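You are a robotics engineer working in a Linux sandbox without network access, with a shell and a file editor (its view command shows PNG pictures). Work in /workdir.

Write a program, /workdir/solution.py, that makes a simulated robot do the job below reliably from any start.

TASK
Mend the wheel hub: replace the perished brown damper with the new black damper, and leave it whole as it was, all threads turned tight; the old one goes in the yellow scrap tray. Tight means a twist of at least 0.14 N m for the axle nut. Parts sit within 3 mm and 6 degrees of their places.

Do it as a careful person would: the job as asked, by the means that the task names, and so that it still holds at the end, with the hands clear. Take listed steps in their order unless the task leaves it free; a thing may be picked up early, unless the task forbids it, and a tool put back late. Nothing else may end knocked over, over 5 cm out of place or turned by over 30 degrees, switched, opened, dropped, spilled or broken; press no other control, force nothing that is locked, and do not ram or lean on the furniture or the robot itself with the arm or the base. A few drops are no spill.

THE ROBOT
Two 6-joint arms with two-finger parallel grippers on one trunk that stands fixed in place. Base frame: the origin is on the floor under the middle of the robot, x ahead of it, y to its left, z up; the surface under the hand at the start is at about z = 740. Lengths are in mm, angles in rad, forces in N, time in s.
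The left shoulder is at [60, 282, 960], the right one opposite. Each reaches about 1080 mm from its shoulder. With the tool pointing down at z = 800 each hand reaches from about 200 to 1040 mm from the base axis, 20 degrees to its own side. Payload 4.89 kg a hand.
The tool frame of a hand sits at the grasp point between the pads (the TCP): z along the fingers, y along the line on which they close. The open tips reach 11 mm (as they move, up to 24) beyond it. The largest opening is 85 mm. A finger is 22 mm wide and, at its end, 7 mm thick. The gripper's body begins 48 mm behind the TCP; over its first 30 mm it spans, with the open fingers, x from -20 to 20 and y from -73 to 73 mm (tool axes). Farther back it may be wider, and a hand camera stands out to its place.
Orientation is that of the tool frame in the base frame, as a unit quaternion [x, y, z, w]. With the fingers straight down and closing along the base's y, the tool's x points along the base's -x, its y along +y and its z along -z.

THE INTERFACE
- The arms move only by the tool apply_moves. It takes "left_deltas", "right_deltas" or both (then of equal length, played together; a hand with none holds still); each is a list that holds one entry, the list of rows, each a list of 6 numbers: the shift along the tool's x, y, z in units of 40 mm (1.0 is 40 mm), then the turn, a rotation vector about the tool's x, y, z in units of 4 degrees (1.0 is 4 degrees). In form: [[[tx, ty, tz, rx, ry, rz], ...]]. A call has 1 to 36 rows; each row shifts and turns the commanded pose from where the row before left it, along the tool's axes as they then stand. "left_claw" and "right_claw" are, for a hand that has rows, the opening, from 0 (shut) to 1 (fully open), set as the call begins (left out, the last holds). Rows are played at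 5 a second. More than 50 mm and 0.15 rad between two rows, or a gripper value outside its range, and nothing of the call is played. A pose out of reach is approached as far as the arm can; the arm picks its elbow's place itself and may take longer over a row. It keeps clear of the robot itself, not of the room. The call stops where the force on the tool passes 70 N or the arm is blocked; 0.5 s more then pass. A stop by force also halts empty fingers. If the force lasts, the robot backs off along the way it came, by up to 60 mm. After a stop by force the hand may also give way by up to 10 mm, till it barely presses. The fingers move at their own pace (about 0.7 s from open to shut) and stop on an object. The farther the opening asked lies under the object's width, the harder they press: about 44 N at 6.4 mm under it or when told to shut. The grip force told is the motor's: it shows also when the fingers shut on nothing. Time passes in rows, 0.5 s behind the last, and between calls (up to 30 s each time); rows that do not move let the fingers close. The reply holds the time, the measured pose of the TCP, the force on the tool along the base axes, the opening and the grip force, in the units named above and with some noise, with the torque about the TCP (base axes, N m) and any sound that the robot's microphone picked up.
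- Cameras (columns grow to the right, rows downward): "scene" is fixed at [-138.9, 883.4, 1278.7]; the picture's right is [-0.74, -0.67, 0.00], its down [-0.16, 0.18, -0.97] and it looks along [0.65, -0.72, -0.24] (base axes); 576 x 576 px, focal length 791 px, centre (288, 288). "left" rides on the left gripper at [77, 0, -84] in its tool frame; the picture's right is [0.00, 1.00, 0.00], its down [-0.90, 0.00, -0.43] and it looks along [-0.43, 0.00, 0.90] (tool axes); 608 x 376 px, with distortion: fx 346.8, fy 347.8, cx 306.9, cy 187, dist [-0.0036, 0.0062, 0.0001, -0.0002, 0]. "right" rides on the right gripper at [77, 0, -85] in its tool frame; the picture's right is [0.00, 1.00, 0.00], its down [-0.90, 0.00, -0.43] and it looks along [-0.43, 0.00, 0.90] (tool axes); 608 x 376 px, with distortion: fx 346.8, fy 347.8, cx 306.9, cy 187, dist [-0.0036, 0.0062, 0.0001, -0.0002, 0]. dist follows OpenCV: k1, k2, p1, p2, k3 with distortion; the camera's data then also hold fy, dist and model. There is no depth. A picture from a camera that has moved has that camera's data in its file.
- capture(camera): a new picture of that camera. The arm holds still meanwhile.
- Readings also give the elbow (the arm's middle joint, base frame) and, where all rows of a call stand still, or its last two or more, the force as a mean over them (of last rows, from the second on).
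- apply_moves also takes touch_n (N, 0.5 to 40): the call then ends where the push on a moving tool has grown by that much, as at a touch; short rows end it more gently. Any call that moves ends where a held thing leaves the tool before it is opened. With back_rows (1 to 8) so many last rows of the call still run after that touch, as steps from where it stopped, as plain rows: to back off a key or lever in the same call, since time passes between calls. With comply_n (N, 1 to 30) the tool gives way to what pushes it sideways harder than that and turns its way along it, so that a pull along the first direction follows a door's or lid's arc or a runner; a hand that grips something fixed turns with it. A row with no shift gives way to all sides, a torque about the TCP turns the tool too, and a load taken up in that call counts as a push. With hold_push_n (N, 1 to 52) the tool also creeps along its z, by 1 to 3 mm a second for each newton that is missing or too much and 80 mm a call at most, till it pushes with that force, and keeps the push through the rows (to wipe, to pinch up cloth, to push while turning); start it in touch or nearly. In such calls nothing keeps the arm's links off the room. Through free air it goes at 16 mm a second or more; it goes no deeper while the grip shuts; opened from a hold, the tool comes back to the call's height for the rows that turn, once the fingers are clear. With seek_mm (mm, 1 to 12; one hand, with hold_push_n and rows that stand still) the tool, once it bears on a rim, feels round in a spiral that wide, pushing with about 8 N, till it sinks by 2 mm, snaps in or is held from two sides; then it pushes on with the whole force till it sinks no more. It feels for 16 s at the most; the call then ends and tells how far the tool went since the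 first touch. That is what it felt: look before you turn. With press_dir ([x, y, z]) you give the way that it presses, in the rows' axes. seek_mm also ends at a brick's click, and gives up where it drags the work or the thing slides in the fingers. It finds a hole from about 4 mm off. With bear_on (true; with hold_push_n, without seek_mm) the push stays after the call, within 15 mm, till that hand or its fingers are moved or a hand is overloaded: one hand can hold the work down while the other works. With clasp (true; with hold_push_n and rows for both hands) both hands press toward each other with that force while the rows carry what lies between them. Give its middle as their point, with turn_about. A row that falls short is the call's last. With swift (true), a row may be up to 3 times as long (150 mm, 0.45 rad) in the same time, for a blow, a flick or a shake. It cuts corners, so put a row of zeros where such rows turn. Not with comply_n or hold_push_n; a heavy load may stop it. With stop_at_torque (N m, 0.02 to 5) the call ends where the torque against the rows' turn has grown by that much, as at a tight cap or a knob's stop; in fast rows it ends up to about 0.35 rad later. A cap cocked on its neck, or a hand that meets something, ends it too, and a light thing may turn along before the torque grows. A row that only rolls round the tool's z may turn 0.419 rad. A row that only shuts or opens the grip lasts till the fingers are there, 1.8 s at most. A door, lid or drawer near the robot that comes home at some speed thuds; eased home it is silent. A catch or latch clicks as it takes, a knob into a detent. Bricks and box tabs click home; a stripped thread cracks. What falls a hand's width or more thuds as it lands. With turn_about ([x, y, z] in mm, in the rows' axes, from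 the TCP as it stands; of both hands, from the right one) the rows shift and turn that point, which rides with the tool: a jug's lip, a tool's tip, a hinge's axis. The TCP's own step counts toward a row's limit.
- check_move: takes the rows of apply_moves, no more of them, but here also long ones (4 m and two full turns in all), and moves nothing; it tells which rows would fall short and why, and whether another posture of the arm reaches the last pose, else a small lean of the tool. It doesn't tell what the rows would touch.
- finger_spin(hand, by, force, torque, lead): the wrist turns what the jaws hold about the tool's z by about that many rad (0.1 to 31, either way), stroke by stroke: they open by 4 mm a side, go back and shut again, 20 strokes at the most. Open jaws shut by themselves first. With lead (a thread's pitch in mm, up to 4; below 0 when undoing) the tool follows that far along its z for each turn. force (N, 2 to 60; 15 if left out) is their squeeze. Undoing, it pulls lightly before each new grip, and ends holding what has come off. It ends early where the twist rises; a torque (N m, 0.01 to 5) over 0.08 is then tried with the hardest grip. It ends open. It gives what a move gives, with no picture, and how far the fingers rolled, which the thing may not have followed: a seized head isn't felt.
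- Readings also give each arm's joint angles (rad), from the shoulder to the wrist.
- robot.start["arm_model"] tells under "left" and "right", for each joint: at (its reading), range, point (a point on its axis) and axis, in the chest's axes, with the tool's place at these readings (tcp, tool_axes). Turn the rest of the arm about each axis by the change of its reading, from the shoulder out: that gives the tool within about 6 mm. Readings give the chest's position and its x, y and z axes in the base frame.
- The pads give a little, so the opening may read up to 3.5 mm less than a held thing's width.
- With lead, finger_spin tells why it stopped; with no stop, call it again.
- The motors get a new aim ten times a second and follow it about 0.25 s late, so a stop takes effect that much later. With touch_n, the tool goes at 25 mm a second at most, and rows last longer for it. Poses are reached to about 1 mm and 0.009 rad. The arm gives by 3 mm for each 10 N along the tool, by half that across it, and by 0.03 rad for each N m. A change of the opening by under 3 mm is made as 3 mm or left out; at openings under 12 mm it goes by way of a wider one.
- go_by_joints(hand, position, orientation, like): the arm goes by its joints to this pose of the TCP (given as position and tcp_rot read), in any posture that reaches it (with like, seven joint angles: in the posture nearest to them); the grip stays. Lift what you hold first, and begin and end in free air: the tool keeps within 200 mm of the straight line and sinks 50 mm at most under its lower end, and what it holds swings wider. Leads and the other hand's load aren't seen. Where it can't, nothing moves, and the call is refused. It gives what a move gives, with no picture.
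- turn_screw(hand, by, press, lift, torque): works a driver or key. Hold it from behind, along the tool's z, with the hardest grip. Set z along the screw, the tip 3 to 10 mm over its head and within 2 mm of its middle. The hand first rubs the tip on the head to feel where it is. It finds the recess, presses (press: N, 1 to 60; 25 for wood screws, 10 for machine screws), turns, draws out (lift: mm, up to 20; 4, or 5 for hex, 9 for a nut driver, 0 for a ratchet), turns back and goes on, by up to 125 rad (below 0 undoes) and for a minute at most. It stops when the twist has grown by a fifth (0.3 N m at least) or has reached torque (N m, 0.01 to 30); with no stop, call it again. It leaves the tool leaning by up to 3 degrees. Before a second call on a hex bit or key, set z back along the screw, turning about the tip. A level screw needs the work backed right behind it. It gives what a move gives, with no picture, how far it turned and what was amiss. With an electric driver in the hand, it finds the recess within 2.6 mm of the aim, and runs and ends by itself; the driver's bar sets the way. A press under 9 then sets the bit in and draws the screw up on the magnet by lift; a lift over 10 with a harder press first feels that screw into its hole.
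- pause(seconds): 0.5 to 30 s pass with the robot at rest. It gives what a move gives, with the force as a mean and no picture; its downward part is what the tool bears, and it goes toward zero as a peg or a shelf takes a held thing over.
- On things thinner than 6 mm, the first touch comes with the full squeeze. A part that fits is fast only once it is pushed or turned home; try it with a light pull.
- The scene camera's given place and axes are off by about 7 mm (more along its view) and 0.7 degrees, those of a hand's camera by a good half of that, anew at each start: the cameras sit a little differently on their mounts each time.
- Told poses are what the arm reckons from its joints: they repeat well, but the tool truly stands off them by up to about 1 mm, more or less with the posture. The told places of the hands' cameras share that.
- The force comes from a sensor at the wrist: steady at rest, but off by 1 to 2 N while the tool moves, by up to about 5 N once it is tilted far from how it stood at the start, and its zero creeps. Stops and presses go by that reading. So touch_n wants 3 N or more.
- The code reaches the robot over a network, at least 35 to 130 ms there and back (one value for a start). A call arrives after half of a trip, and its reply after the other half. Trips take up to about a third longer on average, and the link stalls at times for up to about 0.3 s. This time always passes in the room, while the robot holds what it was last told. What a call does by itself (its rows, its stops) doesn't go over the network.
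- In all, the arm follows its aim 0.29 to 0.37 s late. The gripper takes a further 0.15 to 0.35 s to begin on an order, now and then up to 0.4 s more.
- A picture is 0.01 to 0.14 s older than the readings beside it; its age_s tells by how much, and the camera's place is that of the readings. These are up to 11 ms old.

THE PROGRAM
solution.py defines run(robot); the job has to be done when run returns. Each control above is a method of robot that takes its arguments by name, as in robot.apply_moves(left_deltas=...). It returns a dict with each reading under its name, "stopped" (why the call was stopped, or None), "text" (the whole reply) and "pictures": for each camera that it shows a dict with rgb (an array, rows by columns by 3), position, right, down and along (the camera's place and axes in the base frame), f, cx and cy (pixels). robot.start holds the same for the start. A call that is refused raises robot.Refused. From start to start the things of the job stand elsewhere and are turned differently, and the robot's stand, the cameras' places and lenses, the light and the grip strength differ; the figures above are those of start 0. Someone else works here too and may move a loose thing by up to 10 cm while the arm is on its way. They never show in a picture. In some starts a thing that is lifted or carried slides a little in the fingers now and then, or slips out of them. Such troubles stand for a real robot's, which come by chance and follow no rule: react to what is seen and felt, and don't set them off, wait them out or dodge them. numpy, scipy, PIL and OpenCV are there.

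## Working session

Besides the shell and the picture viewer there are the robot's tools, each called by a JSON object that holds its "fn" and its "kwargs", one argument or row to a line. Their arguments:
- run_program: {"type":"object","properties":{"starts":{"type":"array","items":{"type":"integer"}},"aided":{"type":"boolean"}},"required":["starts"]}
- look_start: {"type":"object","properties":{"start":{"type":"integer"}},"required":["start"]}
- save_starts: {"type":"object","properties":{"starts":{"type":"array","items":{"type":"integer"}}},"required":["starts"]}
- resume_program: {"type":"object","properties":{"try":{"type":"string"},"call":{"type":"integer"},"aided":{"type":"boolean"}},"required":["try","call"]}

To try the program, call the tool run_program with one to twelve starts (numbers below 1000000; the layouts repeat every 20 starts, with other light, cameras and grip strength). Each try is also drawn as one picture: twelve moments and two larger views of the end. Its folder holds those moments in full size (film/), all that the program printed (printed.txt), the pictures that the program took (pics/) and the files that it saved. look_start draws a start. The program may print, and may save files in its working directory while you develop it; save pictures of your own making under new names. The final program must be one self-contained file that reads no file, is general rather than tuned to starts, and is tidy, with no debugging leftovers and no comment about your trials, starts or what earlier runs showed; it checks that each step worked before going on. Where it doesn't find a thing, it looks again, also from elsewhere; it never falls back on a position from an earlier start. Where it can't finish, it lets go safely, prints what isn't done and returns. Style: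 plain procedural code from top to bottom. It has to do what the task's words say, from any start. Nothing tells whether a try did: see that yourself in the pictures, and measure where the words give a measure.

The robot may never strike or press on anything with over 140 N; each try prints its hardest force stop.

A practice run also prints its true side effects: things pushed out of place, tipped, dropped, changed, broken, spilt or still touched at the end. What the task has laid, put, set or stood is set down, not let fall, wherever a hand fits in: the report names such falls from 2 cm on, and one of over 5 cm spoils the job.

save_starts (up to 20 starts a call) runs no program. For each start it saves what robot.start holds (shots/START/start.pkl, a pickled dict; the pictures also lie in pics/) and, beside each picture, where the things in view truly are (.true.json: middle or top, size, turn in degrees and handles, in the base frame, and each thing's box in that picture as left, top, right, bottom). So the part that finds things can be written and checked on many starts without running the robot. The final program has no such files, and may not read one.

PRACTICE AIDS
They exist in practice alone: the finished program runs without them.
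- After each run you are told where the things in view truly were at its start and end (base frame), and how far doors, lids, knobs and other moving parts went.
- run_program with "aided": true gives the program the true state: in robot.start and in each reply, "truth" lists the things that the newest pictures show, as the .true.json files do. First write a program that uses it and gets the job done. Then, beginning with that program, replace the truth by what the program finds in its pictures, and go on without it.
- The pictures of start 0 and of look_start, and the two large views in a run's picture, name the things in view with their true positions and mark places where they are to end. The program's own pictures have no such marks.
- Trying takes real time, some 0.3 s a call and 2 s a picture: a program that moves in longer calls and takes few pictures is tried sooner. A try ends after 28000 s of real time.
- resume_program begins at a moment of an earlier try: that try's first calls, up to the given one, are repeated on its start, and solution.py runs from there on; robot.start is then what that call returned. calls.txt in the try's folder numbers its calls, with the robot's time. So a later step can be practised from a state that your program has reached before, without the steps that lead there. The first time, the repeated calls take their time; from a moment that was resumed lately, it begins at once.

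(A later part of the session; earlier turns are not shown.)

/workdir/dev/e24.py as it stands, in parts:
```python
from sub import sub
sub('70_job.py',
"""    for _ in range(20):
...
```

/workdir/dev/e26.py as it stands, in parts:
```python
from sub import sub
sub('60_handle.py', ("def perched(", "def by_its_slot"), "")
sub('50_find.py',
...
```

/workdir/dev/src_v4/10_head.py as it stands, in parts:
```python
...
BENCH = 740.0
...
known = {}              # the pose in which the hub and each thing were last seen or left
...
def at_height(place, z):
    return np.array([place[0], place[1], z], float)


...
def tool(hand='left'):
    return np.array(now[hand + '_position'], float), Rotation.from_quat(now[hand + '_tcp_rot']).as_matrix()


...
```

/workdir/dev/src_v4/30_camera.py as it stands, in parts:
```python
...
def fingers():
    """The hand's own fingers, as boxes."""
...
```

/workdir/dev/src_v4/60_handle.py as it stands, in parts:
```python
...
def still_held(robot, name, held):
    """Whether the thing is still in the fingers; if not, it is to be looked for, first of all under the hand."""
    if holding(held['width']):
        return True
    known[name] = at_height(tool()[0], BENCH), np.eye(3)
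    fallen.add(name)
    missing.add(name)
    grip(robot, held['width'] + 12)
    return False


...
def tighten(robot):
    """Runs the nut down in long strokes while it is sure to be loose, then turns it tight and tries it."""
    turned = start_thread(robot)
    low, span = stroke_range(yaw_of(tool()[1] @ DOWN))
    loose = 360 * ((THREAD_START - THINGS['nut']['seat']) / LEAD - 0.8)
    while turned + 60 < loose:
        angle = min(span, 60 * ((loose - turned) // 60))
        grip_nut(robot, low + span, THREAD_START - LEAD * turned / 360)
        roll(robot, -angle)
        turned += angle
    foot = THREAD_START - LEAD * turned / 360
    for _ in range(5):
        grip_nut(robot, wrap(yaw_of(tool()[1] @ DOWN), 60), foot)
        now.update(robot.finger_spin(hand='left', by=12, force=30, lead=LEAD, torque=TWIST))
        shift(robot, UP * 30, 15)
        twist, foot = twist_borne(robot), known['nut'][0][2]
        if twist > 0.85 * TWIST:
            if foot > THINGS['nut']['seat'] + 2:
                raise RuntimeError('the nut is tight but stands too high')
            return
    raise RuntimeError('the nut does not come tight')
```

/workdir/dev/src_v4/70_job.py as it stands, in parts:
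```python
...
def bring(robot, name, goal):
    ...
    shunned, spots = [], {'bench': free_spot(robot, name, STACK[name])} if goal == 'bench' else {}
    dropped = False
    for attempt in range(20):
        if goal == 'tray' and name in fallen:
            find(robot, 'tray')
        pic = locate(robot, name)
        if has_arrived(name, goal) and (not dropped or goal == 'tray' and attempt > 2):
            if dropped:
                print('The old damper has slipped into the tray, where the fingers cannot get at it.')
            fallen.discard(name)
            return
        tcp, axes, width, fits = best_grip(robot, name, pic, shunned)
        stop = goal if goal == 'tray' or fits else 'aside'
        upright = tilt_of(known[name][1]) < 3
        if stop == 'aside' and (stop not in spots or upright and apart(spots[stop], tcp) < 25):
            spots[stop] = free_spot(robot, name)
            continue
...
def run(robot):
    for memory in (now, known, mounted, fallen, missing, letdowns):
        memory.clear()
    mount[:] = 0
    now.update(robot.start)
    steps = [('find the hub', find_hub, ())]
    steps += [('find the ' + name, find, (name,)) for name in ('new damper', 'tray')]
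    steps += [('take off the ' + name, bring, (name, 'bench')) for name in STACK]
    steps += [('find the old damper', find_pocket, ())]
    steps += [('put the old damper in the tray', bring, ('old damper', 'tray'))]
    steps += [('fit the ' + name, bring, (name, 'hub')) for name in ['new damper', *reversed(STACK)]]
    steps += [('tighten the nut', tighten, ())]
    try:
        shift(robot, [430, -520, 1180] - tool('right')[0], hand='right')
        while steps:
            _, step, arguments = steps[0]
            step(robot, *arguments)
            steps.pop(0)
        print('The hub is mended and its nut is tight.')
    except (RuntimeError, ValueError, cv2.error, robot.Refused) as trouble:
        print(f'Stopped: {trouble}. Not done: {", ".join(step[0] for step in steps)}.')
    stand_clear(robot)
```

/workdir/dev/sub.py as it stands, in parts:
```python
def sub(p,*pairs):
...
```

{"fn": "run_program", "kwargs": {
  "starts": [308,309,310,311,312,313,314,315,316,317,318,319]
}}

```text
start 308: the program ran to its end; ended at 632 s after 422 calls; force stops 0; side effects: none; picture: runs/030_start308/film.png
truly, at the start (base frame, mm): black damper middle [307.0, -97.0, 753.0], turned 128.0 degrees; sprocket carrier middle [437.0, 205.0, 836.0], turned -90.0 degrees; dust cover middle [437.0, 205.0, 867.0], turned -90.0 degrees; axle spacer middle [437.0, 205.0, 882.0], turned -90.0 degrees; thick washer middle [437.0, 205.0, 893.0], turned -90.0 degrees; axle nut middle [437.0, 205.0, 900.0], turned -90.0 degrees; hub scrap top [436.0, 1.0, 744.0], turned -10.0 degrees; leaflet middle [662.0, 325.0, 873.0], turned -91.0 degrees; ribbed board middle [297.0, 405.0, 748.0], turned -90.0 degrees; yellow scrap tray middle [436.0, 1.0,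 757.0], turned -10.0 degrees
truly, at the end (base frame, mm): sprocket carrier middle [438.0, 205.0, 836.0], turned -90.0 degrees; dust cover middle [437.0, 205.0, 867.0], turned -90.0 degrees; axle spacer middle [438.0, 205.0, 882.0], turned -91.0 degrees; thick washer middle [437.0, 204.0, 893.0], turned -67.0 degrees; axle nut middle [437.0, 205.0, 900.0], turned 58.0 degrees; perished brown damper middle [436.0, 0.0, 757.0], turned -100.0 degrees; hub scrap top [436.0, 1.0, 744.0], turned -10.0 degrees; leaflet middle [662.0, 325.0, 873.0], turned -91.0 degrees; yellow scrap tray middle [436.0, 1.0, 757.0], turned -10.0 degrees; ribbed board middle [297.0, 405.0, 748.0], turned -90.0 degrees; leaflet middle [686.0, -535.0, 873.0], turned -90.0 degrees; green roller middle [452.0, -370.0, 758.0], turned -90.0 degrees
The hub is mended and its nut is tight.

start 309: the program ran to its end; ended at 589 s after 389 calls; force stops 0; side effects: none; picture: runs/030_start309/film.png
truly, at the start (base frame, mm): black damper middle [591.0, -185.0, 753.0], turned 173.0 degrees; sprocket carrier middle [787.0, 5.0, 836.0], turned -90.0 degrees; dust cover middle [787.0, 5.0, 867.0], turned -90.0 degrees; axle spacer middle [787.0, 5.0, 882.0], turned -90.0 degrees; thick washer middle [787.0, 5.0, 893.0], turned -90.0 degrees; axle nut middle [787.0, 5.0, 900.0], turned -90.0 degrees; hub scrap top [795.0, -181.0, 744.0], turned 44.0 degrees
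truly, at the end (base frame, mm): black damper middle [787.0, -33.0, 815.0], turned -90.0 degrees; sprocket carrier middle [788.0, 5.0, 836.0], turned -90.0 degrees; dust cover middle [787.0, 5.0, 867.0], turned -89.0 degrees; axle spacer middle [787.0, 5.0, 882.0], turned -92.0 degrees; thick washer middle [787.0, 6.0, 893.0], turned -91.0 degrees; axle nut middle [787.0, 5.0, 900.0], turned 64.0 degrees; perished brown damper middle [795.0, -182.0, 757.0], turned 137.0 degrees; hub scrap top [795.0, -181.0, 744.0], turned 44.0 degrees; leaflet middle [1005.0, 92.0, 873.0], turned -87.0 degrees; yellow scrap tray middle [795.0, -181.0, 757.0], turned 44.0 degrees; ribbed board middle [647.0, 205.0, 748.0], turned -90.0 degrees
The hub is mended and its nut is tight.

start 310: the program ran to its end; ended at 574 s after 397 calls; force stops 0; side effects: none; picture: runs/030_start310/film.png
truly, at the start (base frame, mm): black damper middle [690.0, -158.0, 753.0], turned -48.0 degrees; sprocket carrier middle [787.0, 105.0, 836.0], turned -90.0 degrees; dust cover middle [787.0, 105.0, 867.0], turned -90.0 degrees; axle spacer middle [787.0, 105.0, 882.0], turned -90.0 degrees; thick washer middle [787.0, 105.0, 893.0], turned -90.0 degrees; axle nut middle [787.0, 105.0, 900.0], turned -90.0 degrees; hub scrap top [827.0, -145.0, 744.0], turned -90.0 degrees; ribbed board middle [647.0, 305.0, 748.0], turned -90.0 degrees
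truly, at the end (base frame, mm): sprocket carrier middle [788.0, 105.0, 836.0], turned -90.0 degrees; dust cover middle [787.0, 105.0, 867.0], turned -91.0 degrees; axle spacer middle [787.0, 105.0, 882.0], turned -90.0 degrees; thick washer middle [788.0, 105.0, 893.0], turned -90.0 degrees; axle nut middle [787.0, 105.0, 900.0], turned 12.0 degrees; perished brown damper middle [826.0, -149.0, 757.0], turned 173.0 degrees; hub scrap top [827.0, -145.0, 744.0], turned -90.0 degrees; leaflet middle [994.0, 147.0, 873.0], turned -89.0 degrees; ribbed board middle [647.0, 305.0, 748.0], turned -90.0 degrees; yellow scrap tray middle [827.0, -145.0, 757.0], turned -90.0 degrees
The hub is mended and its nut is tight.

start 311: the program ran to its end; ended at 648 s after 439 calls; force stops 0; side effects: none; picture: runs/030_start311/film.png
truly, at the start (base frame, mm): black damper middle [520.0, 183.0, 753.0], turned -145.0 degrees; sprocket carrier middle [487.0, 305.0, 836.0], turned -90.0 degrees; dust cover middle [487.0, 305.0, 867.0], turned -90.0 degrees; axle spacer middle [487.0, 305.0, 882.0], turned -90.0 degrees; thick washer middle [487.0, 305.0, 893.0], turned -90.0 degrees; axle nut middle [487.0, 305.0, 900.0], turned -90.0 degrees; hub scrap top [394.0, 51.0, 744.0], turned 170.0 degrees; yellow scrap tray middle [394.0, 51.0, 757.0], turned 170.0 degrees; ribbed board middle [347.0, 505.0, 748.0], turned -90.0 degrees; green roller middle [502.0, -200.0, 758.0], turned -90.0 degrees; green roller middle [437.0, -200.0, 758.0], turned -90.0 degrees; green roller middle [372.0, -200.0, 758.0], turned -90.0 degrees; roller board middle [437.0, -235.0, 746.0], turned -90.0 degrees; green roller middle [502.0, -270.0, 758.0], turned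 -90.0 degrees; green roller middle [437.0, -270.0, 758.0], turned -90.0 degrees
truly, at the end (base frame, mm): sprocket carrier middle [487.0, 306.0, 836.0], turned -90.0 degrees; dust cover middle [487.0, 305.0, 867.0], turned -91.0 degrees; axle spacer middle [487.0, 305.0, 882.0], turned -90.0 degrees; thick washer middle [488.0, 305.0, 893.0], turned -90.0 degrees; axle nut middle [487.0, 305.0, 900.0], turned 178.0 degrees; perished brown damper middle [393.0, 50.0, 757.0], turned -99.0 degrees; hub scrap top [394.0, 51.0, 744.0], turned 170.0 degrees; leaflet middle [704.0, 359.0, 873.0], turned -93.0 degrees; ribbed board middle [347.0, 505.0, 748.0], turned -90.0 degrees; yellow scrap tray middle [394.0, 51.0, 757.0], turned 170.0 degrees; white slide middle [352.0, -585.0, 757.0], turned 0.0 degrees; ramp plate middle [499.0, -635.0, 764.0], turned -65.0 degrees; white slide middle [352.0, -635.0, 757.0], turned 0.0 degrees; slide board middle [437.0, -635.0, 748.0], turned -90.0 degrees
The hub is mended and its nut is tight.

start 312: the program ran to its end; ended at 572 s after 389 calls; force stops 0; side effects: none; picture: runs/030_start312/film.png
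truly, at the start (base frame, mm): black damper middle [365.0, 121.0, 753.0], turned -37.0 degrees; sprocket carrier middle [537.0, 305.0, 836.0], turned -90.0 degrees; dust cover middle [537.0, 305.0, 867.0], turned -90.0 degrees; axle spacer middle [537.0, 305.0, 882.0], turned -90.0 degrees; thick washer middle [537.0, 305.0, 893.0], turned -90.0 degrees; axle nut middle [537.0, 305.0, 900.0], turned -90.0 degrees; hub scrap top [514.0, 95.0, 744.0], turned -87.0 degrees; ribbed board middle [397.0, 505.0, 748.0], turned -90.0 degrees
truly, at the end (base frame, mm): sprocket carrier middle [537.0, 305.0, 836.0], turned -90.0 degrees; dust cover middle [537.0, 305.0, 867.0], turned -91.0 degrees; axle spacer middle [537.0, 305.0, 882.0], turned -90.0 degrees; thick washer middle [537.0, 306.0, 893.0], turned -90.0 degrees; axle nut middle [537.0, 305.0, 900.0], turned 132.0 degrees; perished brown damper middle [513.0, 95.0, 757.0], turned -177.0 degrees; hub scrap top [514.0, 95.0, 744.0], turned -87.0 degrees; leaflet middle [768.0, 375.0, 873.0], turned -92.0 degrees; yellow scrap tray middle [514.0, 95.0, 757.0], turned -87.0 degrees; ribbed board middle [397.0, 505.0, 748.0], turned -90.0 degrees; white slide middle [402.0, -585.0, 757.0], turned 0.0 degrees; white slide middle [402.0, -635.0, 757.0], turned 0.0 degrees
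The hub is mended and its nut is tight.

start 313: the program ran to its end; ended at 593 s after 393 calls; force stops 0; side effects: none; picture: runs/030_start313/film.png
truly, at the start (base frame, mm): black damper middle [280.0, 213.0, 753.0], turned -27.0 degrees; sprocket carrier middle [437.0, 255.0, 836.0], turned -90.0 degrees; dust cover middle [437.0, 255.0, 867.0], turned -90.0 degrees; axle spacer middle [437.0, 255.0, 882.0], turned -90.0 degrees; thick washer middle [437.0, 255.0, 893.0], turned -90.0 degrees; axle nut middle [437.0, 255.0, 900.0], turned -90.0 degrees; hub scrap top [305.0, -16.0, 744.0], turned 63.0 degrees; leaflet middle [681.0, 398.0, 873.0], turned -89.0 degrees; ribbed board middle [297.0, 455.0, 748.0], turned -90.0 degrees; yellow scrap tray middle [305.0, -16.0, 757.0], turned 63.0 degrees
truly, at the end (base frame, mm): sprocket carrier middle [437.0, 255.0, 836.0], turned -90.0 degrees; dust cover middle [438.0, 255.0, 867.0], turned -99.0 degrees; axle spacer middle [437.0, 254.0, 882.0], turned -90.0 degrees; thick washer middle [438.0, 255.0, 893.0], turned -78.0 degrees; axle nut middle [437.0, 255.0, 900.0], turned 176.0 degrees; perished brown damper middle [303.0, -14.0, 757.0], turned 153.0 degrees; hub scrap top [305.0, -16.0, 744.0], turned 63.0 degrees; leaflet middle [681.0, 398.0, 873.0], turned -89.0 degrees; ribbed board middle [297.0, 455.0, 748.0], turned -90.0 degrees; yellow scrap tray middle [305.0, -16.0, 757.0], turned 63.0 degrees; leaflet middle [686.0, -485.0, 873.0], turned -90.0 degrees
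The hub is mended and its nut is tight.

start 314: the program ran to its end; ended at 617 s after 406 calls; force stops 0; side effects: none; picture: runs/030_start314/film.png
truly, at the start (base frame, mm): black damper middle [596.0, -85.0, 753.0], turned -164.0 degrees; sprocket carrier middle [737.0, 55.0, 836.0], turned -90.0 degrees; dust cover middle [737.0, 55.0, 867.0], turned -90.0 degrees; axle spacer middle [737.0, 55.0, 882.0], turned -90.0 degrees; thick washer middle [737.0, 55.0, 893.0], turned -90.0 degrees; axle nut middle [737.0, 55.0, 900.0], turned -90.0 degrees; hub scrap top [777.0, -195.0, 744.0], turned -90.0 degrees; ribbed board middle [597.0, 255.0, 748.0], turned -90.0 degrees; leaflet middle [939.0, 216.0, 873.0], turned -90.0 degrees; green roller middle [622.0, -450.0, 758.0], turned -90.0 degrees
truly, at the end (base frame, mm): sprocket carrier middle [737.0, 55.0, 836.0], turned -90.0 degrees; dust cover middle [737.0, 55.0, 867.0], turned -92.0 degrees; axle spacer middle [737.0, 55.0, 882.0], turned -90.0 degrees; thick washer middle [737.0, 54.0, 893.0], turned -91.0 degrees; axle nut middle [737.0, 55.0, 900.0], turned 58.0 degrees; perished brown damper middle [778.0, -195.0, 757.0], turned 174.0 degrees; hub scrap top [777.0, -195.0, 744.0], turned -90.0 degrees; leaflet middle [939.0, 216.0, 873.0], turned -90.0 degrees; ribbed board middle [597.0, 255.0, 748.0], turned -90.0 degrees; yellow scrap tray middle [777.0, -195.0, 757.0], turned -90.0 degrees
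The hub is mended and its nut is tight.

start 315: the program ran to its end; ended at 564 s after 395 calls; force stops 0; side effects: none; picture: runs/030_start315/film.png
truly, at the start (base frame, mm): black damper middle [460.0, 45.0, 753.0], turned 94.0 degrees; sprocket carrier middle [587.0, 205.0, 836.0], turned -90.0 degrees; dust cover middle [587.0, 205.0, 867.0], turned -90.0 degrees; axle spacer middle [587.0, 205.0, 882.0], turned -90.0 degrees; thick washer middle [587.0, 205.0, 893.0], turned -90.0 degrees; axle nut middle [587.0, 205.0, 900.0], turned -90.0 degrees; hub scrap top [627.0, -45.0, 744.0], turned -90.0 degrees; leaflet middle [808.0, 322.0, 873.0], turned -91.0 degrees; yellow scrap tray middle [627.0, -45.0, 757.0], turned -90.0 degrees
truly, at the end (base frame, mm): sprocket carrier middle [587.0, 204.0, 836.0], turned -90.0 degrees; dust cover middle [587.0, 205.0, 867.0], turned -91.0 degrees; axle spacer middle [587.0, 205.0, 882.0], turned -91.0 degrees; thick washer middle [587.0, 206.0, 893.0], turned -91.0 degrees; axle nut middle [587.0, 205.0, 900.0], turned 176.0 degrees; perished brown damper middle [626.0, -43.0, 757.0], turned 179.0 degrees; hub scrap top [627.0, -45.0, 744.0], turned -90.0 degrees; leaflet middle [808.0, 322.0, 873.0], turned -91.0 degrees; ribbed board middle [447.0, 405.0, 748.0], turned -90.0 degrees; yellow scrap tray middle [627.0, -45.0, 757.0], turned -90.0 degrees
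The hub is mended and its nut is tight.

start 316: the program ran to its end; ended at 630 s after 436 calls; force stops 0; side effects: none; picture: runs/030_start316/film.png
truly, at the start (base frame, mm): black damper middle [553.0, 46.0, 753.0], turned -37.0 degrees; sprocket carrier middle [737.0, 55.0, 836.0], turned -90.0 degrees; dust cover middle [737.0, 55.0, 867.0], turned -90.0 degrees; axle spacer middle [737.0, 55.0, 882.0], turned -90.0 degrees; thick washer middle [737.0, 55.0, 893.0], turned -90.0 degrees; axle nut middle [737.0, 55.0, 900.0], turned -90.0 degrees; hub scrap top [777.0, -195.0, 744.0], turned -90.0 degrees; ribbed board middle [597.0, 255.0, 748.0], turned -90.0 degrees; green roller middle [622.0, -450.0, 758.0], turned -90.0 degrees; green roller middle [687.0, -450.0, 758.0], turned -90.0 degrees
truly, at the end (base frame, mm): sprocket carrier middle [737.0, 55.0, 836.0], turned -90.0 degrees; dust cover middle [737.0, 55.0, 867.0], turned -89.0 degrees; axle spacer middle [737.0, 56.0, 882.0], turned -89.0 degrees; thick washer middle [737.0, 55.0, 893.0], turned -90.0 degrees; axle nut middle [737.0, 55.0, 900.0], turned 14.0 degrees; perished brown damper middle [778.0, -196.0, 757.0], turned 175.0 degrees; hub scrap top [777.0, -195.0, 744.0], turned -90.0 degrees; leaflet middle [963.0, 202.0, 873.0], turned -85.0 degrees; ribbed board middle [597.0, 255.0, 748.0], turned -90.0 degrees; yellow scrap tray middle [777.0, -195.0, 757.0], turned -90.0 degrees
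The hub is mended and its nut is tight.

start 317: the program ran to its end; ended at 579 s after 391 calls; force stops 0; side effects: none; picture: runs/030_start317/film.png
truly, at the start (base frame, mm): black damper middle [495.0, 110.0, 753.0], turned -118.0 degrees; sprocket carrier middle [487.0, 305.0, 836.0], turned -90.0 degrees; dust cover middle [487.0, 305.0, 867.0], turned -90.0 degrees; axle spacer middle [487.0, 305.0, 882.0], turned -90.0 degrees; thick washer middle [487.0, 305.0, 893.0], turned -90.0 degrees; axle nut middle [487.0, 305.0, 900.0], turned -90.0 degrees; hub scrap top [324.0, 211.0, 744.0], turned 9.0 degrees; ribbed board middle [347.0, 505.0, 748.0], turned -90.0 degrees
truly, at the end (base frame, mm): sprocket carrier middle [488.0, 305.0, 836.0], turned -90.0 degrees; dust cover middle [487.0, 305.0, 867.0], turned -93.0 degrees; axle spacer middle [487.0, 305.0, 882.0], turned -90.0 degrees; thick washer middle [488.0, 305.0, 893.0], turned -90.0 degrees; axle nut middle [487.0, 305.0, 900.0], turned 135.0 degrees; perished brown damper middle [325.0, 209.0, 757.0], turned 98.0 degrees; hub scrap top [324.0, 211.0, 744.0], turned 9.0 degrees; leaflet middle [694.0, 435.0, 873.0], turned -90.0 degrees; yellow scrap tray middle [324.0, 211.0, 757.0], turned 9.0 degrees; ribbed board middle [347.0, 505.0, 748.0], turned -90.0 degrees; white slide middle [352.0, -585.0, 757.0], turned 0.0 degrees; ramp plate middle [499.0, -635.0, 764.0], turned -65.0 degrees; white slide middle [352.0, -635.0, 757.0], turned 0.0 degrees
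The hub is mended and its nut is tight.

start 318: the program ran to its end; ended at 576 s after 395 calls; force stops 0; side effects: none; picture: runs/030_start318/film.png
truly, at the start (base frame, mm): black damper middle [608.0, -118.0, 753.0], turned -157.0 degrees; sprocket carrier middle [787.0, 105.0, 836.0], turned -90.0 degrees; dust cover middle [787.0, 105.0, 867.0], turned -90.0 degrees; axle spacer middle [787.0, 105.0, 882.0], turned -90.0 degrees; thick washer middle [787.0, 105.0, 893.0], turned -90.0 degrees; axle nut middle [787.0, 105.0, 900.0], turned -90.0 degrees; hub scrap top [827.0, -145.0, 744.0], turned -90.0 degrees; green roller middle [672.0, -400.0, 758.0], turned -90.0 degrees
truly, at the end (base frame, mm): sprocket carrier middle [786.0, 105.0, 836.0], turned -90.0 degrees; dust cover middle [787.0, 105.0, 867.0], turned -91.0 degrees; axle spacer middle [787.0, 105.0, 882.0], turned -91.0 degrees; thick washer middle [787.0, 105.0, 893.0], turned -89.0 degrees; axle nut middle [787.0, 105.0, 900.0], turned 61.0 degrees; perished brown damper middle [826.0, -145.0, 757.0], turned 172.0 degrees; hub scrap top [827.0, -145.0, 744.0], turned -90.0 degrees; leaflet middle [997.0, 176.0, 873.0], turned -87.0 degrees; ribbed board middle [647.0, 305.0, 748.0], turned -90.0 degrees; yellow scrap tray middle [827.0, -145.0, 757.0], turned -90.0 degrees
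The hub is mended and its nut is tight.

start 319: the program ran to its end; ended at 623 s after 406 calls; force stops 0; side effects: none; picture: runs/030_start319/film.png
truly, at the start (base frame, mm): black damper middle [501.0, 68.0, 753.0], turned -163.0 degrees; sprocket carrier middle [637.0, 55.0, 836.0], turned -90.0 degrees; dust cover middle [637.0, 55.0, 867.0], turned -90.0 degrees; axle spacer middle [637.0, 55.0, 882.0], turned -90.0 degrees; thick washer middle [637.0, 55.0, 893.0], turned -90.0 degrees; axle nut middle [637.0, 55.0, 900.0], turned -90.0 degrees; hub scrap top [548.0, -228.0, 744.0], turned 78.0 degrees; ribbed board middle [497.0, 255.0, 748.0], turned -90.0 degrees; leaflet middle [848.0, 116.0, 873.0], turned -88.0 degrees; yellow scrap tray middle [548.0, -228.0, 757.0], turned 78.0 degrees
truly, at the end (base frame, mm): sprocket carrier middle [637.0, 55.0, 836.0], turned -90.0 degrees; dust cover middle [637.0, 55.0, 867.0], turned -91.0 degrees; axle spacer middle [637.0, 55.0, 882.0], turned -90.0 degrees; thick washer middle [637.0, 55.0, 893.0], turned -90.0 degrees; axle nut middle [637.0, 55.0, 900.0], turned 13.0 degrees; perished brown damper middle [549.0, -228.0, 757.0], turned 166.0 degrees; hub scrap top [548.0, -228.0, 744.0], turned 78.0 degrees; leaflet middle [848.0, 116.0, 873.0], turned -88.0 degrees; ribbed board middle [497.0, 255.0, 748.0], turned -90.0 degrees; yellow scrap tray middle [548.0, -228.0, 757.0], turned 78.0 degrees; green roller middle [522.0, -520.0, 758.0], turned -90.0 degrees; green roller middle [522.0, -450.0, 758.0], turned -90.0 degrees
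The hub is mended and its nut is tight.
```

View /workdir/runs/030_start316/film.png

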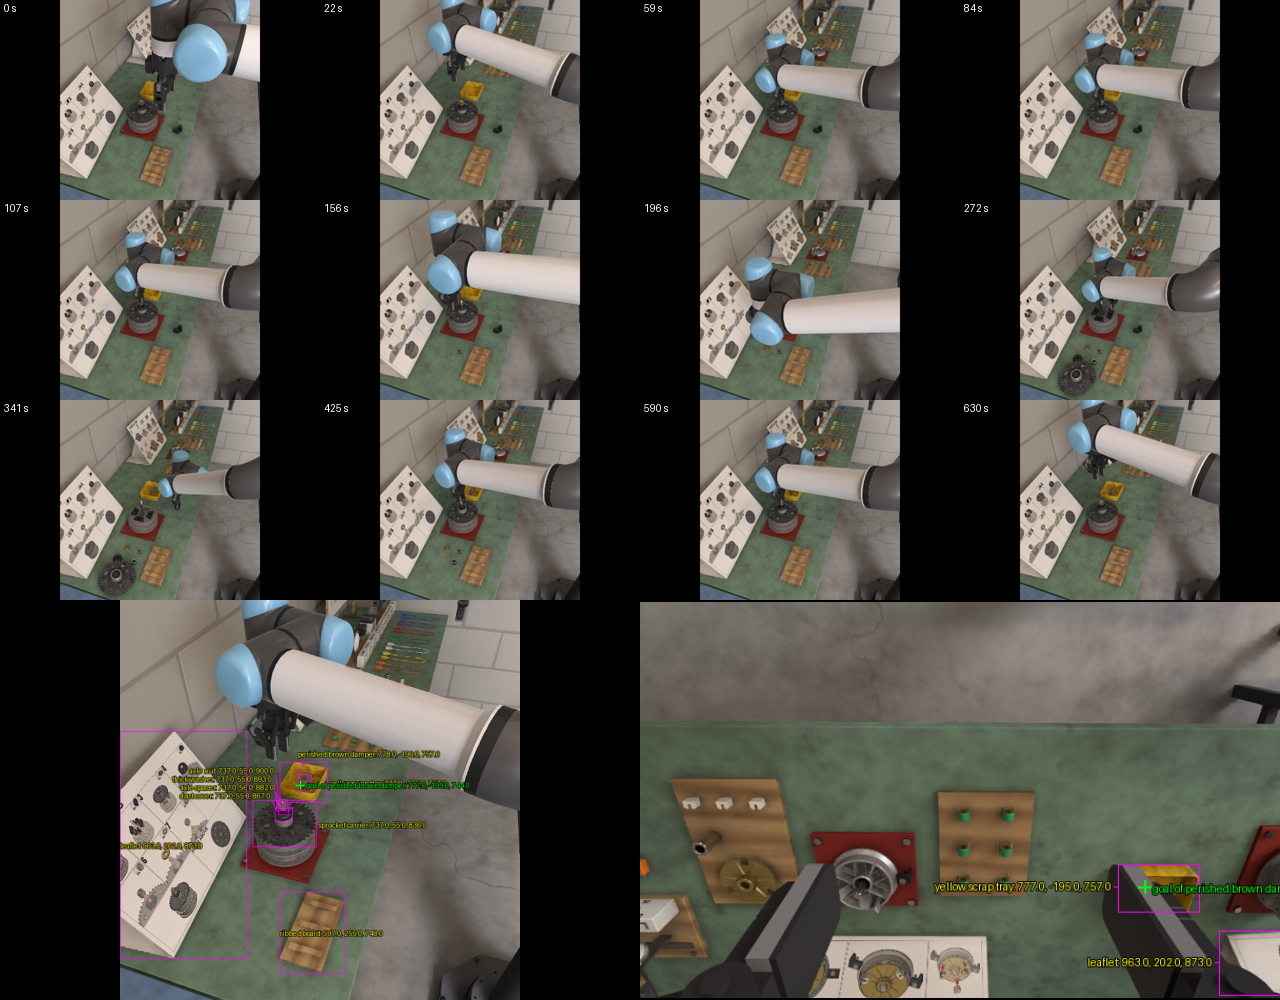

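```bash
cd /workdir; tail -8 runs/030_start316/calls.txt | cut -c1-260; ls runs/030_start316 runs/030_start316/pics | head -14; cat runs/030_start316/pics/$(ls runs/030_start316/pics | grep json | tail -1) | cut -c1-500
```

```text
429 621.5 s capture
430 622.5 s apply_moves
431 623.6 s apply_moves
432 624.9 s apply_moves
433 625.8 s apply_moves
434 626.7 s apply_moves
435 628.0 s apply_moves
436 629.7 s apply_moves
runs/030_start316:
calls.txt
film
film.png
pics
printed.txt
solution.py

runs/030_start316/pics:
000_left.json
000_left.png
000_right.json
000_right.png
000_scene.json
{"position": [662.2, 54.3, 1044.4], "right": [0.0044, 1.0, 0.0016], "down": [0.9029, -0.0047, 0.43], "along": [0.43, -0.0004, -0.9029], "f": 346.8, "cx": 306.9, "cy": 187.0, "fy": 347.8, "dist": [-0.0036, 0.0062, 0.0001, -0.0002, 0], "model": "radial", "age_s": 0.042}
```

```bash
cd /workdir/dev && cat > e27.py <<'E'
from sub import sub
sub('60_handle.py',
"""        return True
    known[name] = at_height(tool()[0], BENCH), np.eye(3)
""",
"""        return True
    print(f'The {name} has slipped out of the fingers.')
    known[name] = at_height(tool()[0], BENCH), np.eye(3)
""",
"""                raise RuntimeError('the nut is tight but stands too high')
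""",
"""                raise RuntimeError('the nut is tight but stands too high')
            print(f'The nut bears a twist of {twist:.2f} N m.')
""")
sub('70_job.py', "print('The hub is mended and its nut is tight.')", "print('The hub is mended.')",
"print('The old damper has slipped into the tray, where the fingers cannot get at it.')",
"print('The old damper stays as it fell into the tray: the fingers cannot get at it.')")
E
python3 e27.py; ./build.sh final
```

```text
1340 solution.py
```

{"fn": "run_program", "kwargs": {
  "starts": [400,401,402,403,404,405,406,407,408,409]
}}

```text
start 400: the program ran to its end; ended at 599 s after 402 calls; force stops 0; side effects: none; picture: runs/031_start400/film.png
truly, at the start (base frame, mm): black damper middle [596.0, -42.0, 753.0], turned 70.0 degrees; black damper middle [737.0, 93.0, 815.0], turned 90.0 degrees; black damper middle [699.0, 55.0, 815.0], turned -180.0 degrees; sprocket carrier middle [737.0, 55.0, 836.0], turned -90.0 degrees; dust cover middle [737.0, 55.0, 867.0], turned -90.0 degrees; axle spacer middle [737.0, 55.0, 882.0], turned -90.0 degrees; thick washer middle [737.0, 55.0, 893.0], turned -90.0 degrees; axle nut middle [737.0, 55.0, 900.0], turned -90.0 degrees; hub scrap top [698.0, -185.0, 744.0], turned -19.0 degrees; ribbed board middle [597.0, 255.0, 748.0], turned -90.0 degrees; yellow scrap tray middle [698.0, -185.0, 757.0], turned -19.0 degrees; green roller middle [622.0, -450.0, 758.0], turned -90.0 degrees; green roller middle [687.0, -450.0, 758.0], turned -90.0 degrees
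truly, at the end (base frame, mm): black damper middle [737.0, 93.0, 815.0], turned 90.0 degrees; black damper middle [699.0, 55.0, 815.0], turned -180.0 degrees; sprocket carrier middle [738.0, 55.0, 836.0], turned -90.0 degrees; dust cover middle [738.0, 55.0, 867.0], turned -90.0 degrees; axle spacer middle [737.0, 55.0, 882.0], turned -91.0 degrees; thick washer middle [737.0, 55.0, 893.0], turned -91.0 degrees; axle nut middle [737.0, 55.0, 900.0], turned 57.0 degrees; perished brown damper middle [697.0, -184.0, 757.0], turned -109.0 degrees; hub scrap top [698.0, -185.0, 744.0], turned -19.0 degrees; leaflet middle [954.0, 77.0, 873.0], turned -93.0 degrees; yellow scrap tray middle [698.0, -185.0, 757.0], turned -19.0 degrees; ribbed board middle [597.0, 255.0, 748.0], turned -90.0 degrees
The nut bears a twist of 0.25 N m.
The hub is mended.

start 401: the program ran to its end; ended at 559 s after 386 calls; force stops 0; side effects: none; picture: runs/031_start401/film.png
truly, at the start (base frame, mm): black damper middle [309.0, 96.0, 753.0], turned 145.0 degrees; sprocket carrier middle [487.0, 205.0, 836.0], turned -90.0 degrees; dust cover middle [487.0, 205.0, 867.0], turned -90.0 degrees; axle spacer middle [487.0, 205.0, 882.0], turned -90.0 degrees; thick washer middle [487.0, 205.0, 893.0], turned -90.0 degrees; axle nut middle [487.0, 205.0, 900.0], turned -90.0 degrees; hub scrap top [515.0, 25.0, 744.0], turned -176.0 degrees; yellow scrap tray middle [515.0, 25.0, 757.0], turned -176.0 degrees; ribbed board middle [347.0, 405.0, 748.0], turned -90.0 degrees
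truly, at the end (base frame, mm): sprocket carrier middle [487.0, 206.0, 836.0], turned -90.0 degrees; dust cover middle [487.0, 206.0, 867.0], turned -91.0 degrees; axle spacer middle [487.0, 205.0, 882.0], turned -90.0 degrees; thick washer middle [487.0, 205.0, 893.0], turned -90.0 degrees; axle nut middle [487.0, 205.0, 900.0], turned 12.0 degrees; perished brown damper middle [515.0, 27.0, 757.0], turned 94.0 degrees; hub scrap top [515.0, 25.0, 744.0], turned -176.0 degrees; leaflet middle [722.0, 276.0, 873.0], turned -89.0 degrees; yellow scrap tray middle [515.0, 25.0, 757.0], turned -176.0 degrees; ribbed board middle [347.0, 405.0, 748.0], turned -90.0 degrees; green roller middle [437.0, -370.0, 758.0], turned -90.0 degrees
The nut bears a twist of 0.23 N m.
The hub is mended.

start 402: the program ran to its end; ended at 577 s after 419 calls; force stops 0; side effects: none; picture: runs/031_start402/film.png
truly, at the start (base frame, mm): black damper middle [287.0, 210.0, 753.0], turned 114.0 degrees; sprocket carrier middle [437.0, 305.0, 836.0], turned -90.0 degrees; dust cover middle [437.0, 305.0, 867.0], turned -90.0 degrees; axle spacer middle [437.0, 305.0, 882.0], turned -90.0 degrees; thick washer middle [437.0, 305.0, 893.0], turned -90.0 degrees; axle nut middle [437.0, 305.0, 900.0], turned -90.0 degrees; hub scrap top [459.0, 136.0, 744.0], turned -91.0 degrees; yellow scrap tray middle [459.0, 136.0, 757.0], turned -91.0 degrees
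truly, at the end (base frame, mm): sprocket carrier middle [437.0, 306.0, 836.0], turned -90.0 degrees; dust cover middle [437.0, 306.0, 867.0], turned -91.0 degrees; axle spacer middle [437.0, 305.0, 882.0], turned -89.0 degrees; thick washer middle [437.0, 305.0, 893.0], turned -91.0 degrees; axle nut middle [437.0, 305.0, 900.0], turned 134.0 degrees; perished brown damper middle [459.0, 135.0, 757.0], turned 178.0 degrees; hub scrap top [459.0, 136.0, 744.0], turned -91.0 degrees; leaflet middle [671.0, 336.0, 873.0], turned -90.0 degrees; yellow scrap tray middle [459.0, 136.0, 757.0], turned -91.0 degrees; ramp plate middle [449.0, -635.0, 764.0], turned -65.0 degrees; leaflet middle [686.0, -435.0, 873.0], turned -90.0 degrees
The nut bears a twist of 0.26 N m.
The hub is mended.

start 403: the program ran to its end; ended at 618 s after 390 calls; force stops 0; side effects: none; picture: runs/031_start403/film.png
truly, at the start (base frame, mm): black damper middle [373.0, 115.0, 753.0], turned 30.0 degrees; sprocket carrier middle [537.0, 255.0, 836.0], turned -90.0 degrees; dust cover middle [537.0, 255.0, 867.0], turned -90.0 degrees; axle spacer middle [537.0, 255.0, 882.0], turned -90.0 degrees; thick washer middle [537.0, 255.0, 893.0], turned -90.0 degrees; axle nut middle [537.0, 255.0, 900.0], turned -90.0 degrees; hub scrap top [577.0, 5.0, 744.0], turned -90.0 degrees; ribbed board middle [397.0, 455.0, 748.0], turned -90.0 degrees; leaflet middle [757.0, 370.0, 873.0], turned -91.0 degrees; yellow scrap tray middle [577.0, 5.0, 757.0], turned -90.0 degrees
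truly, at the end (base frame, mm): sprocket carrier middle [537.0, 255.0, 836.0], turned -90.0 degrees; dust cover middle [537.0, 255.0, 867.0], turned -91.0 degrees; axle spacer middle [537.0, 254.0, 882.0], turned -90.0 degrees; thick washer middle [537.0, 255.0, 893.0], turned -91.0 degrees; axle nut middle [537.0, 255.0, 900.0], turned 177.0 degrees; perished brown damper middle [576.0, 4.0, 757.0], turned 178.0 degrees; hub scrap top [577.0, 5.0, 744.0], turned -90.0 degrees; leaflet middle [757.0, 370.0, 873.0], turned -91.0 degrees; ribbed board middle [397.0, 455.0, 748.0], turned -90.0 degrees; yellow scrap tray middle [577.0, 5.0, 757.0], turned -90.0 degrees; white slide middle [402.0, -635.0, 757.0], turned 0.0 degrees
The nut bears a twist of 0.25 N m.
The hub is mended.

start 404: the program ran to its end; ended at 586 s after 394 calls; force stops 0; side effects: none; picture: runs/031_start404/film.png
truly, at the start (base frame, mm): black damper middle [544.0, -48.0, 753.0], turned -31.0 degrees; sprocket carrier middle [687.0, 105.0, 836.0], turned -90.0 degrees; dust cover middle [687.0, 105.0, 867.0], turned -90.0 degrees; axle spacer middle [687.0, 105.0, 882.0], turned -90.0 degrees; thick washer middle [687.0, 105.0, 893.0], turned -90.0 degrees; axle nut middle [687.0, 105.0, 900.0], turned -90.0 degrees; hub scrap top [727.0, -145.0, 744.0], turned -90.0 degrees; ribbed board middle [547.0, 305.0, 748.0], turned -90.0 degrees; yellow scrap tray middle [727.0, -145.0, 757.0], turned -90.0 degrees
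truly, at the end (base frame, mm): sprocket carrier middle [687.0, 104.0, 836.0], turned -90.0 degrees; dust cover middle [688.0, 105.0, 867.0], turned -90.0 degrees; axle spacer middle [687.0, 105.0, 882.0], turned -90.0 degrees; thick washer middle [687.0, 105.0, 893.0], turned -90.0 degrees; axle nut middle [687.0, 105.0, 900.0], turned 58.0 degrees; perished brown damper middle [724.0, -143.0, 757.0], turned 180.0 degrees; hub scrap top [727.0, -145.0, 744.0], turned -90.0 degrees; leaflet middle [928.0, 118.0, 873.0], turned -91.0 degrees; ribbed board middle [547.0, 305.0, 748.0], turned -90.0 degrees; yellow scrap tray middle [727.0, -145.0, 757.0], turned -90.0 degrees; green roller middle [572.0, -470.0, 758.0], turned -90.0 degrees
The nut bears a twist of 0.26 N m.
The hub is mended.

start 405: the program ran to its end; ended at 594 s after 393 calls; force stops 0; side effects: none; picture: runs/031_start405/film.png
truly, at the start (base frame, mm): black damper middle [611.0, -160.0, 753.0], turned 63.0 degrees; black damper middle [687.0, 143.0, 815.0], turned 90.0 degrees; black damper middle [649.0, 105.0, 815.0], turned -180.0 degrees; sprocket carrier middle [687.0, 105.0, 836.0], turned -90.0 degrees; dust cover middle [687.0, 105.0, 867.0], turned -90.0 degrees; axle spacer middle [687.0, 105.0, 882.0], turned -90.0 degrees; thick washer middle [687.0, 105.0, 893.0], turned -90.0 degrees; axle nut middle [687.0, 105.0, 900.0], turned -90.0 degrees; hub scrap top [606.0, -54.0, 744.0], turned 1.0 degrees; ribbed board middle [547.0, 305.0, 748.0], turned -90.0 degrees; green roller middle [572.0, -400.0, 758.0], turned -90.0 degrees; green roller middle [637.0, -400.0, 758.0], turned -90.0 degrees; yellow scrap tray middle [606.0, -54.0, 757.0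], turned 1.0 degrees
truly, at the end (base frame, mm): black damper middle [687.0, 143.0, 815.0], turned 90.0 degrees; black damper middle [649.0, 105.0, 815.0], turned -180.0 degrees; sprocket carrier middle [687.0, 105.0, 836.0], turned -90.0 degrees; dust cover middle [687.0, 105.0, 867.0], turned -91.0 degrees; axle spacer middle [687.0, 105.0, 882.0], turned -90.0 degrees; thick washer middle [687.0, 105.0, 893.0], turned -90.0 degrees; axle nut middle [687.0, 105.0, 900.0], turned -1.0 degrees; perished brown damper middle [605.0, -55.0, 757.0], turned 91.0 degrees; hub scrap top [606.0, -54.0, 744.0], turned 1.0 degrees; leaflet middle [928.0, 217.0, 873.0], turned -88.0 degrees; yellow scrap tray middle [606.0, -54.0, 757.0], turned 1.0 degrees; ribbed board middle [547.0, 305.0, 748.0], turned -90.0 degrees; green roller middle [572.0, -470.0, 758.0], turned -90.0 degrees
The nut bears a twist of 0.24 N m.
The hub is mended.

start 406: the program ran to its end; ended at 558 s after 380 calls; force stops 0; side effects: none; picture: runs/031_start406/film.png
truly, at the start (base frame, mm): black damper middle [574.0, -162.0, 753.0], turned -153.0 degrees; sprocket carrier middle [637.0, 55.0, 836.0], turned -90.0 degrees; dust cover middle [637.0, 55.0, 867.0], turned -90.0 degrees; axle spacer middle [637.0, 55.0, 882.0], turned -90.0 degrees; thick washer middle [637.0, 55.0, 893.0], turned -90.0 degrees; axle nut middle [637.0, 55.0, 900.0], turned -90.0 degrees; hub scrap top [452.0, -49.0, 744.0], turned -86.0 degrees; green roller middle [587.0, -450.0, 758.0], turned -90.0 degrees; green roller middle [652.0, -450.0, 758.0], turned -90.0 degrees; ribbed board middle [497.0, 255.0, 748.0], turned -90.0 degrees; green roller middle [522.0, -450.0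, 758.0], turned -90.0 degrees; roller board middle [587.0, -485.0, 746.0], turned -90.0 degrees; green roller middle [587.0, -520.0, 758.0], turned -90.0 degrees
truly, at the end (base frame, mm): sprocket carrier middle [636.0, 55.0, 836.0], turned -90.0 degrees; dust cover middle [637.0, 55.0, 867.0], turned -92.0 degrees; axle spacer middle [637.0, 55.0, 882.0], turned -90.0 degrees; thick washer middle [638.0, 55.0, 893.0], turned -90.0 degrees; axle nut middle [637.0, 55.0, 900.0], turned 11.0 degrees; perished brown damper middle [450.0, -49.0, 757.0], turned -179.0 degrees; hub scrap top [452.0, -49.0, 744.0], turned -86.0 degrees; leaflet middle [872.0, 164.0, 873.0], turned -91.0 degrees; yellow scrap tray middle [452.0, -49.0, 757.0], turned -86.0 degrees; ribbed board middle [497.0, 255.0, 748.0], turned -90.0 degrees; green roller middle [522.0, -520.0, 758.0], turned -90.0 degrees; green roller middle [522.0, -450.0, 758.0], turned -90.0 degrees
The nut bears a twist of 0.30 N m.
The hub is mended.

start 407: the program ran to its end; ended at 563 s after 398 calls; force stops 0; side effects: none; picture: runs/031_start407/film.png
truly, at the start (base frame, mm): black damper middle [449.0, -12.0, 753.0], turned -59.0 degrees; sprocket carrier middle [637.0, 155.0, 836.0], turned -90.0 degrees; dust cover middle [637.0, 155.0, 867.0], turned -90.0 degrees; axle spacer middle [637.0, 155.0, 882.0], turned -90.0 degrees; thick washer middle [637.0, 155.0, 893.0], turned -90.0 degrees; axle nut middle [637.0, 155.0, 900.0], turned -90.0 degrees; hub scrap top [677.0, -95.0, 744.0], turned -90.0 degrees; ribbed board middle [497.0, 355.0, 748.0], turned -90.0 degrees
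truly, at the end (base frame, mm): sprocket carrier middle [638.0, 155.0, 836.0], turned -90.0 degrees; dust cover middle [637.0, 155.0, 867.0], turned -91.0 degrees; axle spacer middle [637.0, 155.0, 882.0], turned -90.0 degrees; thick washer middle [637.0, 155.0, 893.0], turned -90.0 degrees; axle nut middle [637.0, 155.0, 900.0], turned 59.0 degrees; perished brown damper middle [672.0, -94.0, 757.0], turned -180.0 degrees; hub scrap top [677.0, -95.0, 744.0], turned -90.0 degrees; leaflet middle [857.0, 259.0, 873.0], turned -83.0 degrees; ribbed board middle [497.0, 355.0, 748.0], turned -90.0 degrees; yellow scrap tray middle [677.0, -95.0, 757.0], turned -90.0 degrees; green roller middle [522.0, -420.0, 758.0], turned -90.0 degrees
The nut bears a twist of 0.26 N m.
The hub is mended.

start 408: the program ran to its end; ended at 618 s after 398 calls; force stops 0; side effects: none; picture: runs/031_start408/film.png
truly, at the start (base frame, mm): black damper middle [307.0, -97.0, 753.0], turned 128.0 degrees; sprocket carrier middle [437.0, 205.0, 836.0], turned -90.0 degrees; dust cover middle [437.0, 205.0, 867.0], turned -90.0 degrees; axle spacer middle [437.0, 205.0, 882.0], turned -90.0 degrees; thick washer middle [437.0, 205.0, 893.0], turned -90.0 degrees; axle nut middle [437.0, 205.0, 900.0], turned -90.0 degrees; hub scrap top [436.0, 1.0, 744.0], turned -10.0 degrees; yellow scrap tray middle [436.0, 1.0, 757.0], turned -10.0 degrees; leaflet middle [662.0, 325.0, 873.0], turned -91.0 degrees; green roller middle [452.0, -300.0, 758.0], turned -90.0 degrees; green roller middle [387.0, -300.0, 758.0], turned -90.0 degrees
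truly, at the end (base frame, mm): sprocket carrier middle [437.0, 204.0, 836.0], turned -90.0 degrees; dust cover middle [437.0, 205.0, 867.0], turned -100.0 degrees; axle spacer middle [437.0, 205.0, 882.0], turned -91.0 degrees; thick washer middle [437.0, 205.0, 893.0], turned -90.0 degrees; axle nut middle [437.0, 205.0, 900.0], turned 66.0 degrees; perished brown damper middle [434.0, 0.0, 757.0], turned -100.0 degrees; hub scrap top [436.0, 1.0, 744.0], turned -10.0 degrees; leaflet middle [662.0, 325.0, 873.0], turned -91.0 degrees; yellow scrap tray middle [436.0, 1.0, 757.0], turned -10.0 degrees; ribbed board middle [297.0, 405.0, 748.0], turned -90.0 degrees; leaflet middle [686.0, -535.0, 873.0], turned -90.0 degrees; green roller middle [452.0, -370.0, 758.0], turned -90.0 degrees
The nut bears a twist of 0.26 N m.
The hub is mended.

start 409: the program ran to its end; ended at 758 s after 532 calls; force stops 0; side effects: none; picture: runs/031_start409/film.png
truly, at the start (base frame, mm): black damper middle [591.0, -185.0, 753.0], turned 173.0 degrees; black damper middle [749.0, 5.0, 815.0], turned -180.0 degrees; sprocket carrier middle [787.0, 5.0, 836.0], turned -90.0 degrees; dust cover middle [787.0, 5.0, 867.0], turned -90.0 degrees; axle spacer middle [787.0, 5.0, 882.0], turned -90.0 degrees; thick washer middle [787.0, 5.0, 893.0], turned -90.0 degrees; axle nut middle [787.0, 5.0, 900.0], turned -90.0 degrees; perished brown damper middle [787.0, -33.0, 815.0], turned -90.0 degrees; hub scrap top [795.0, -181.0, 744.0], turned 44.0 degrees; ribbed board middle [647.0, 205.0, 748.0], turned -90.0 degrees
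truly, at the end (base frame, mm): black damper middle [787.0, -33.0, 815.0], turned -90.0 degrees; black damper middle [749.0, 5.0, 815.0], turned -180.0 degrees; sprocket carrier middle [787.0, 4.0, 836.0], turned -90.0 degrees; dust cover middle [788.0, 5.0, 867.0], turned -91.0 degrees; axle spacer middle [787.0, 4.0, 882.0], turned -90.0 degrees; thick washer middle [787.0, 5.0, 893.0], turned -86.0 degrees; axle nut middle [787.0, 5.0, 900.0], turned 12.0 degrees; perished brown damper middle [797.0, -182.0, 757.0], turned 137.0 degrees; hub scrap top [795.0, -181.0, 744.0], turned 44.0 degrees; leaflet middle [1009.0, 92.0, 873.0], turned -88.0 degrees; yellow scrap tray middle [795.0, -181.0, 757.0], turned 44.0 degrees; ribbed board middle [647.0, 205.0, 748.0], turned -90.0 degrees
The nut bears a twist of 0.23 N m.
The hub is mended.
```

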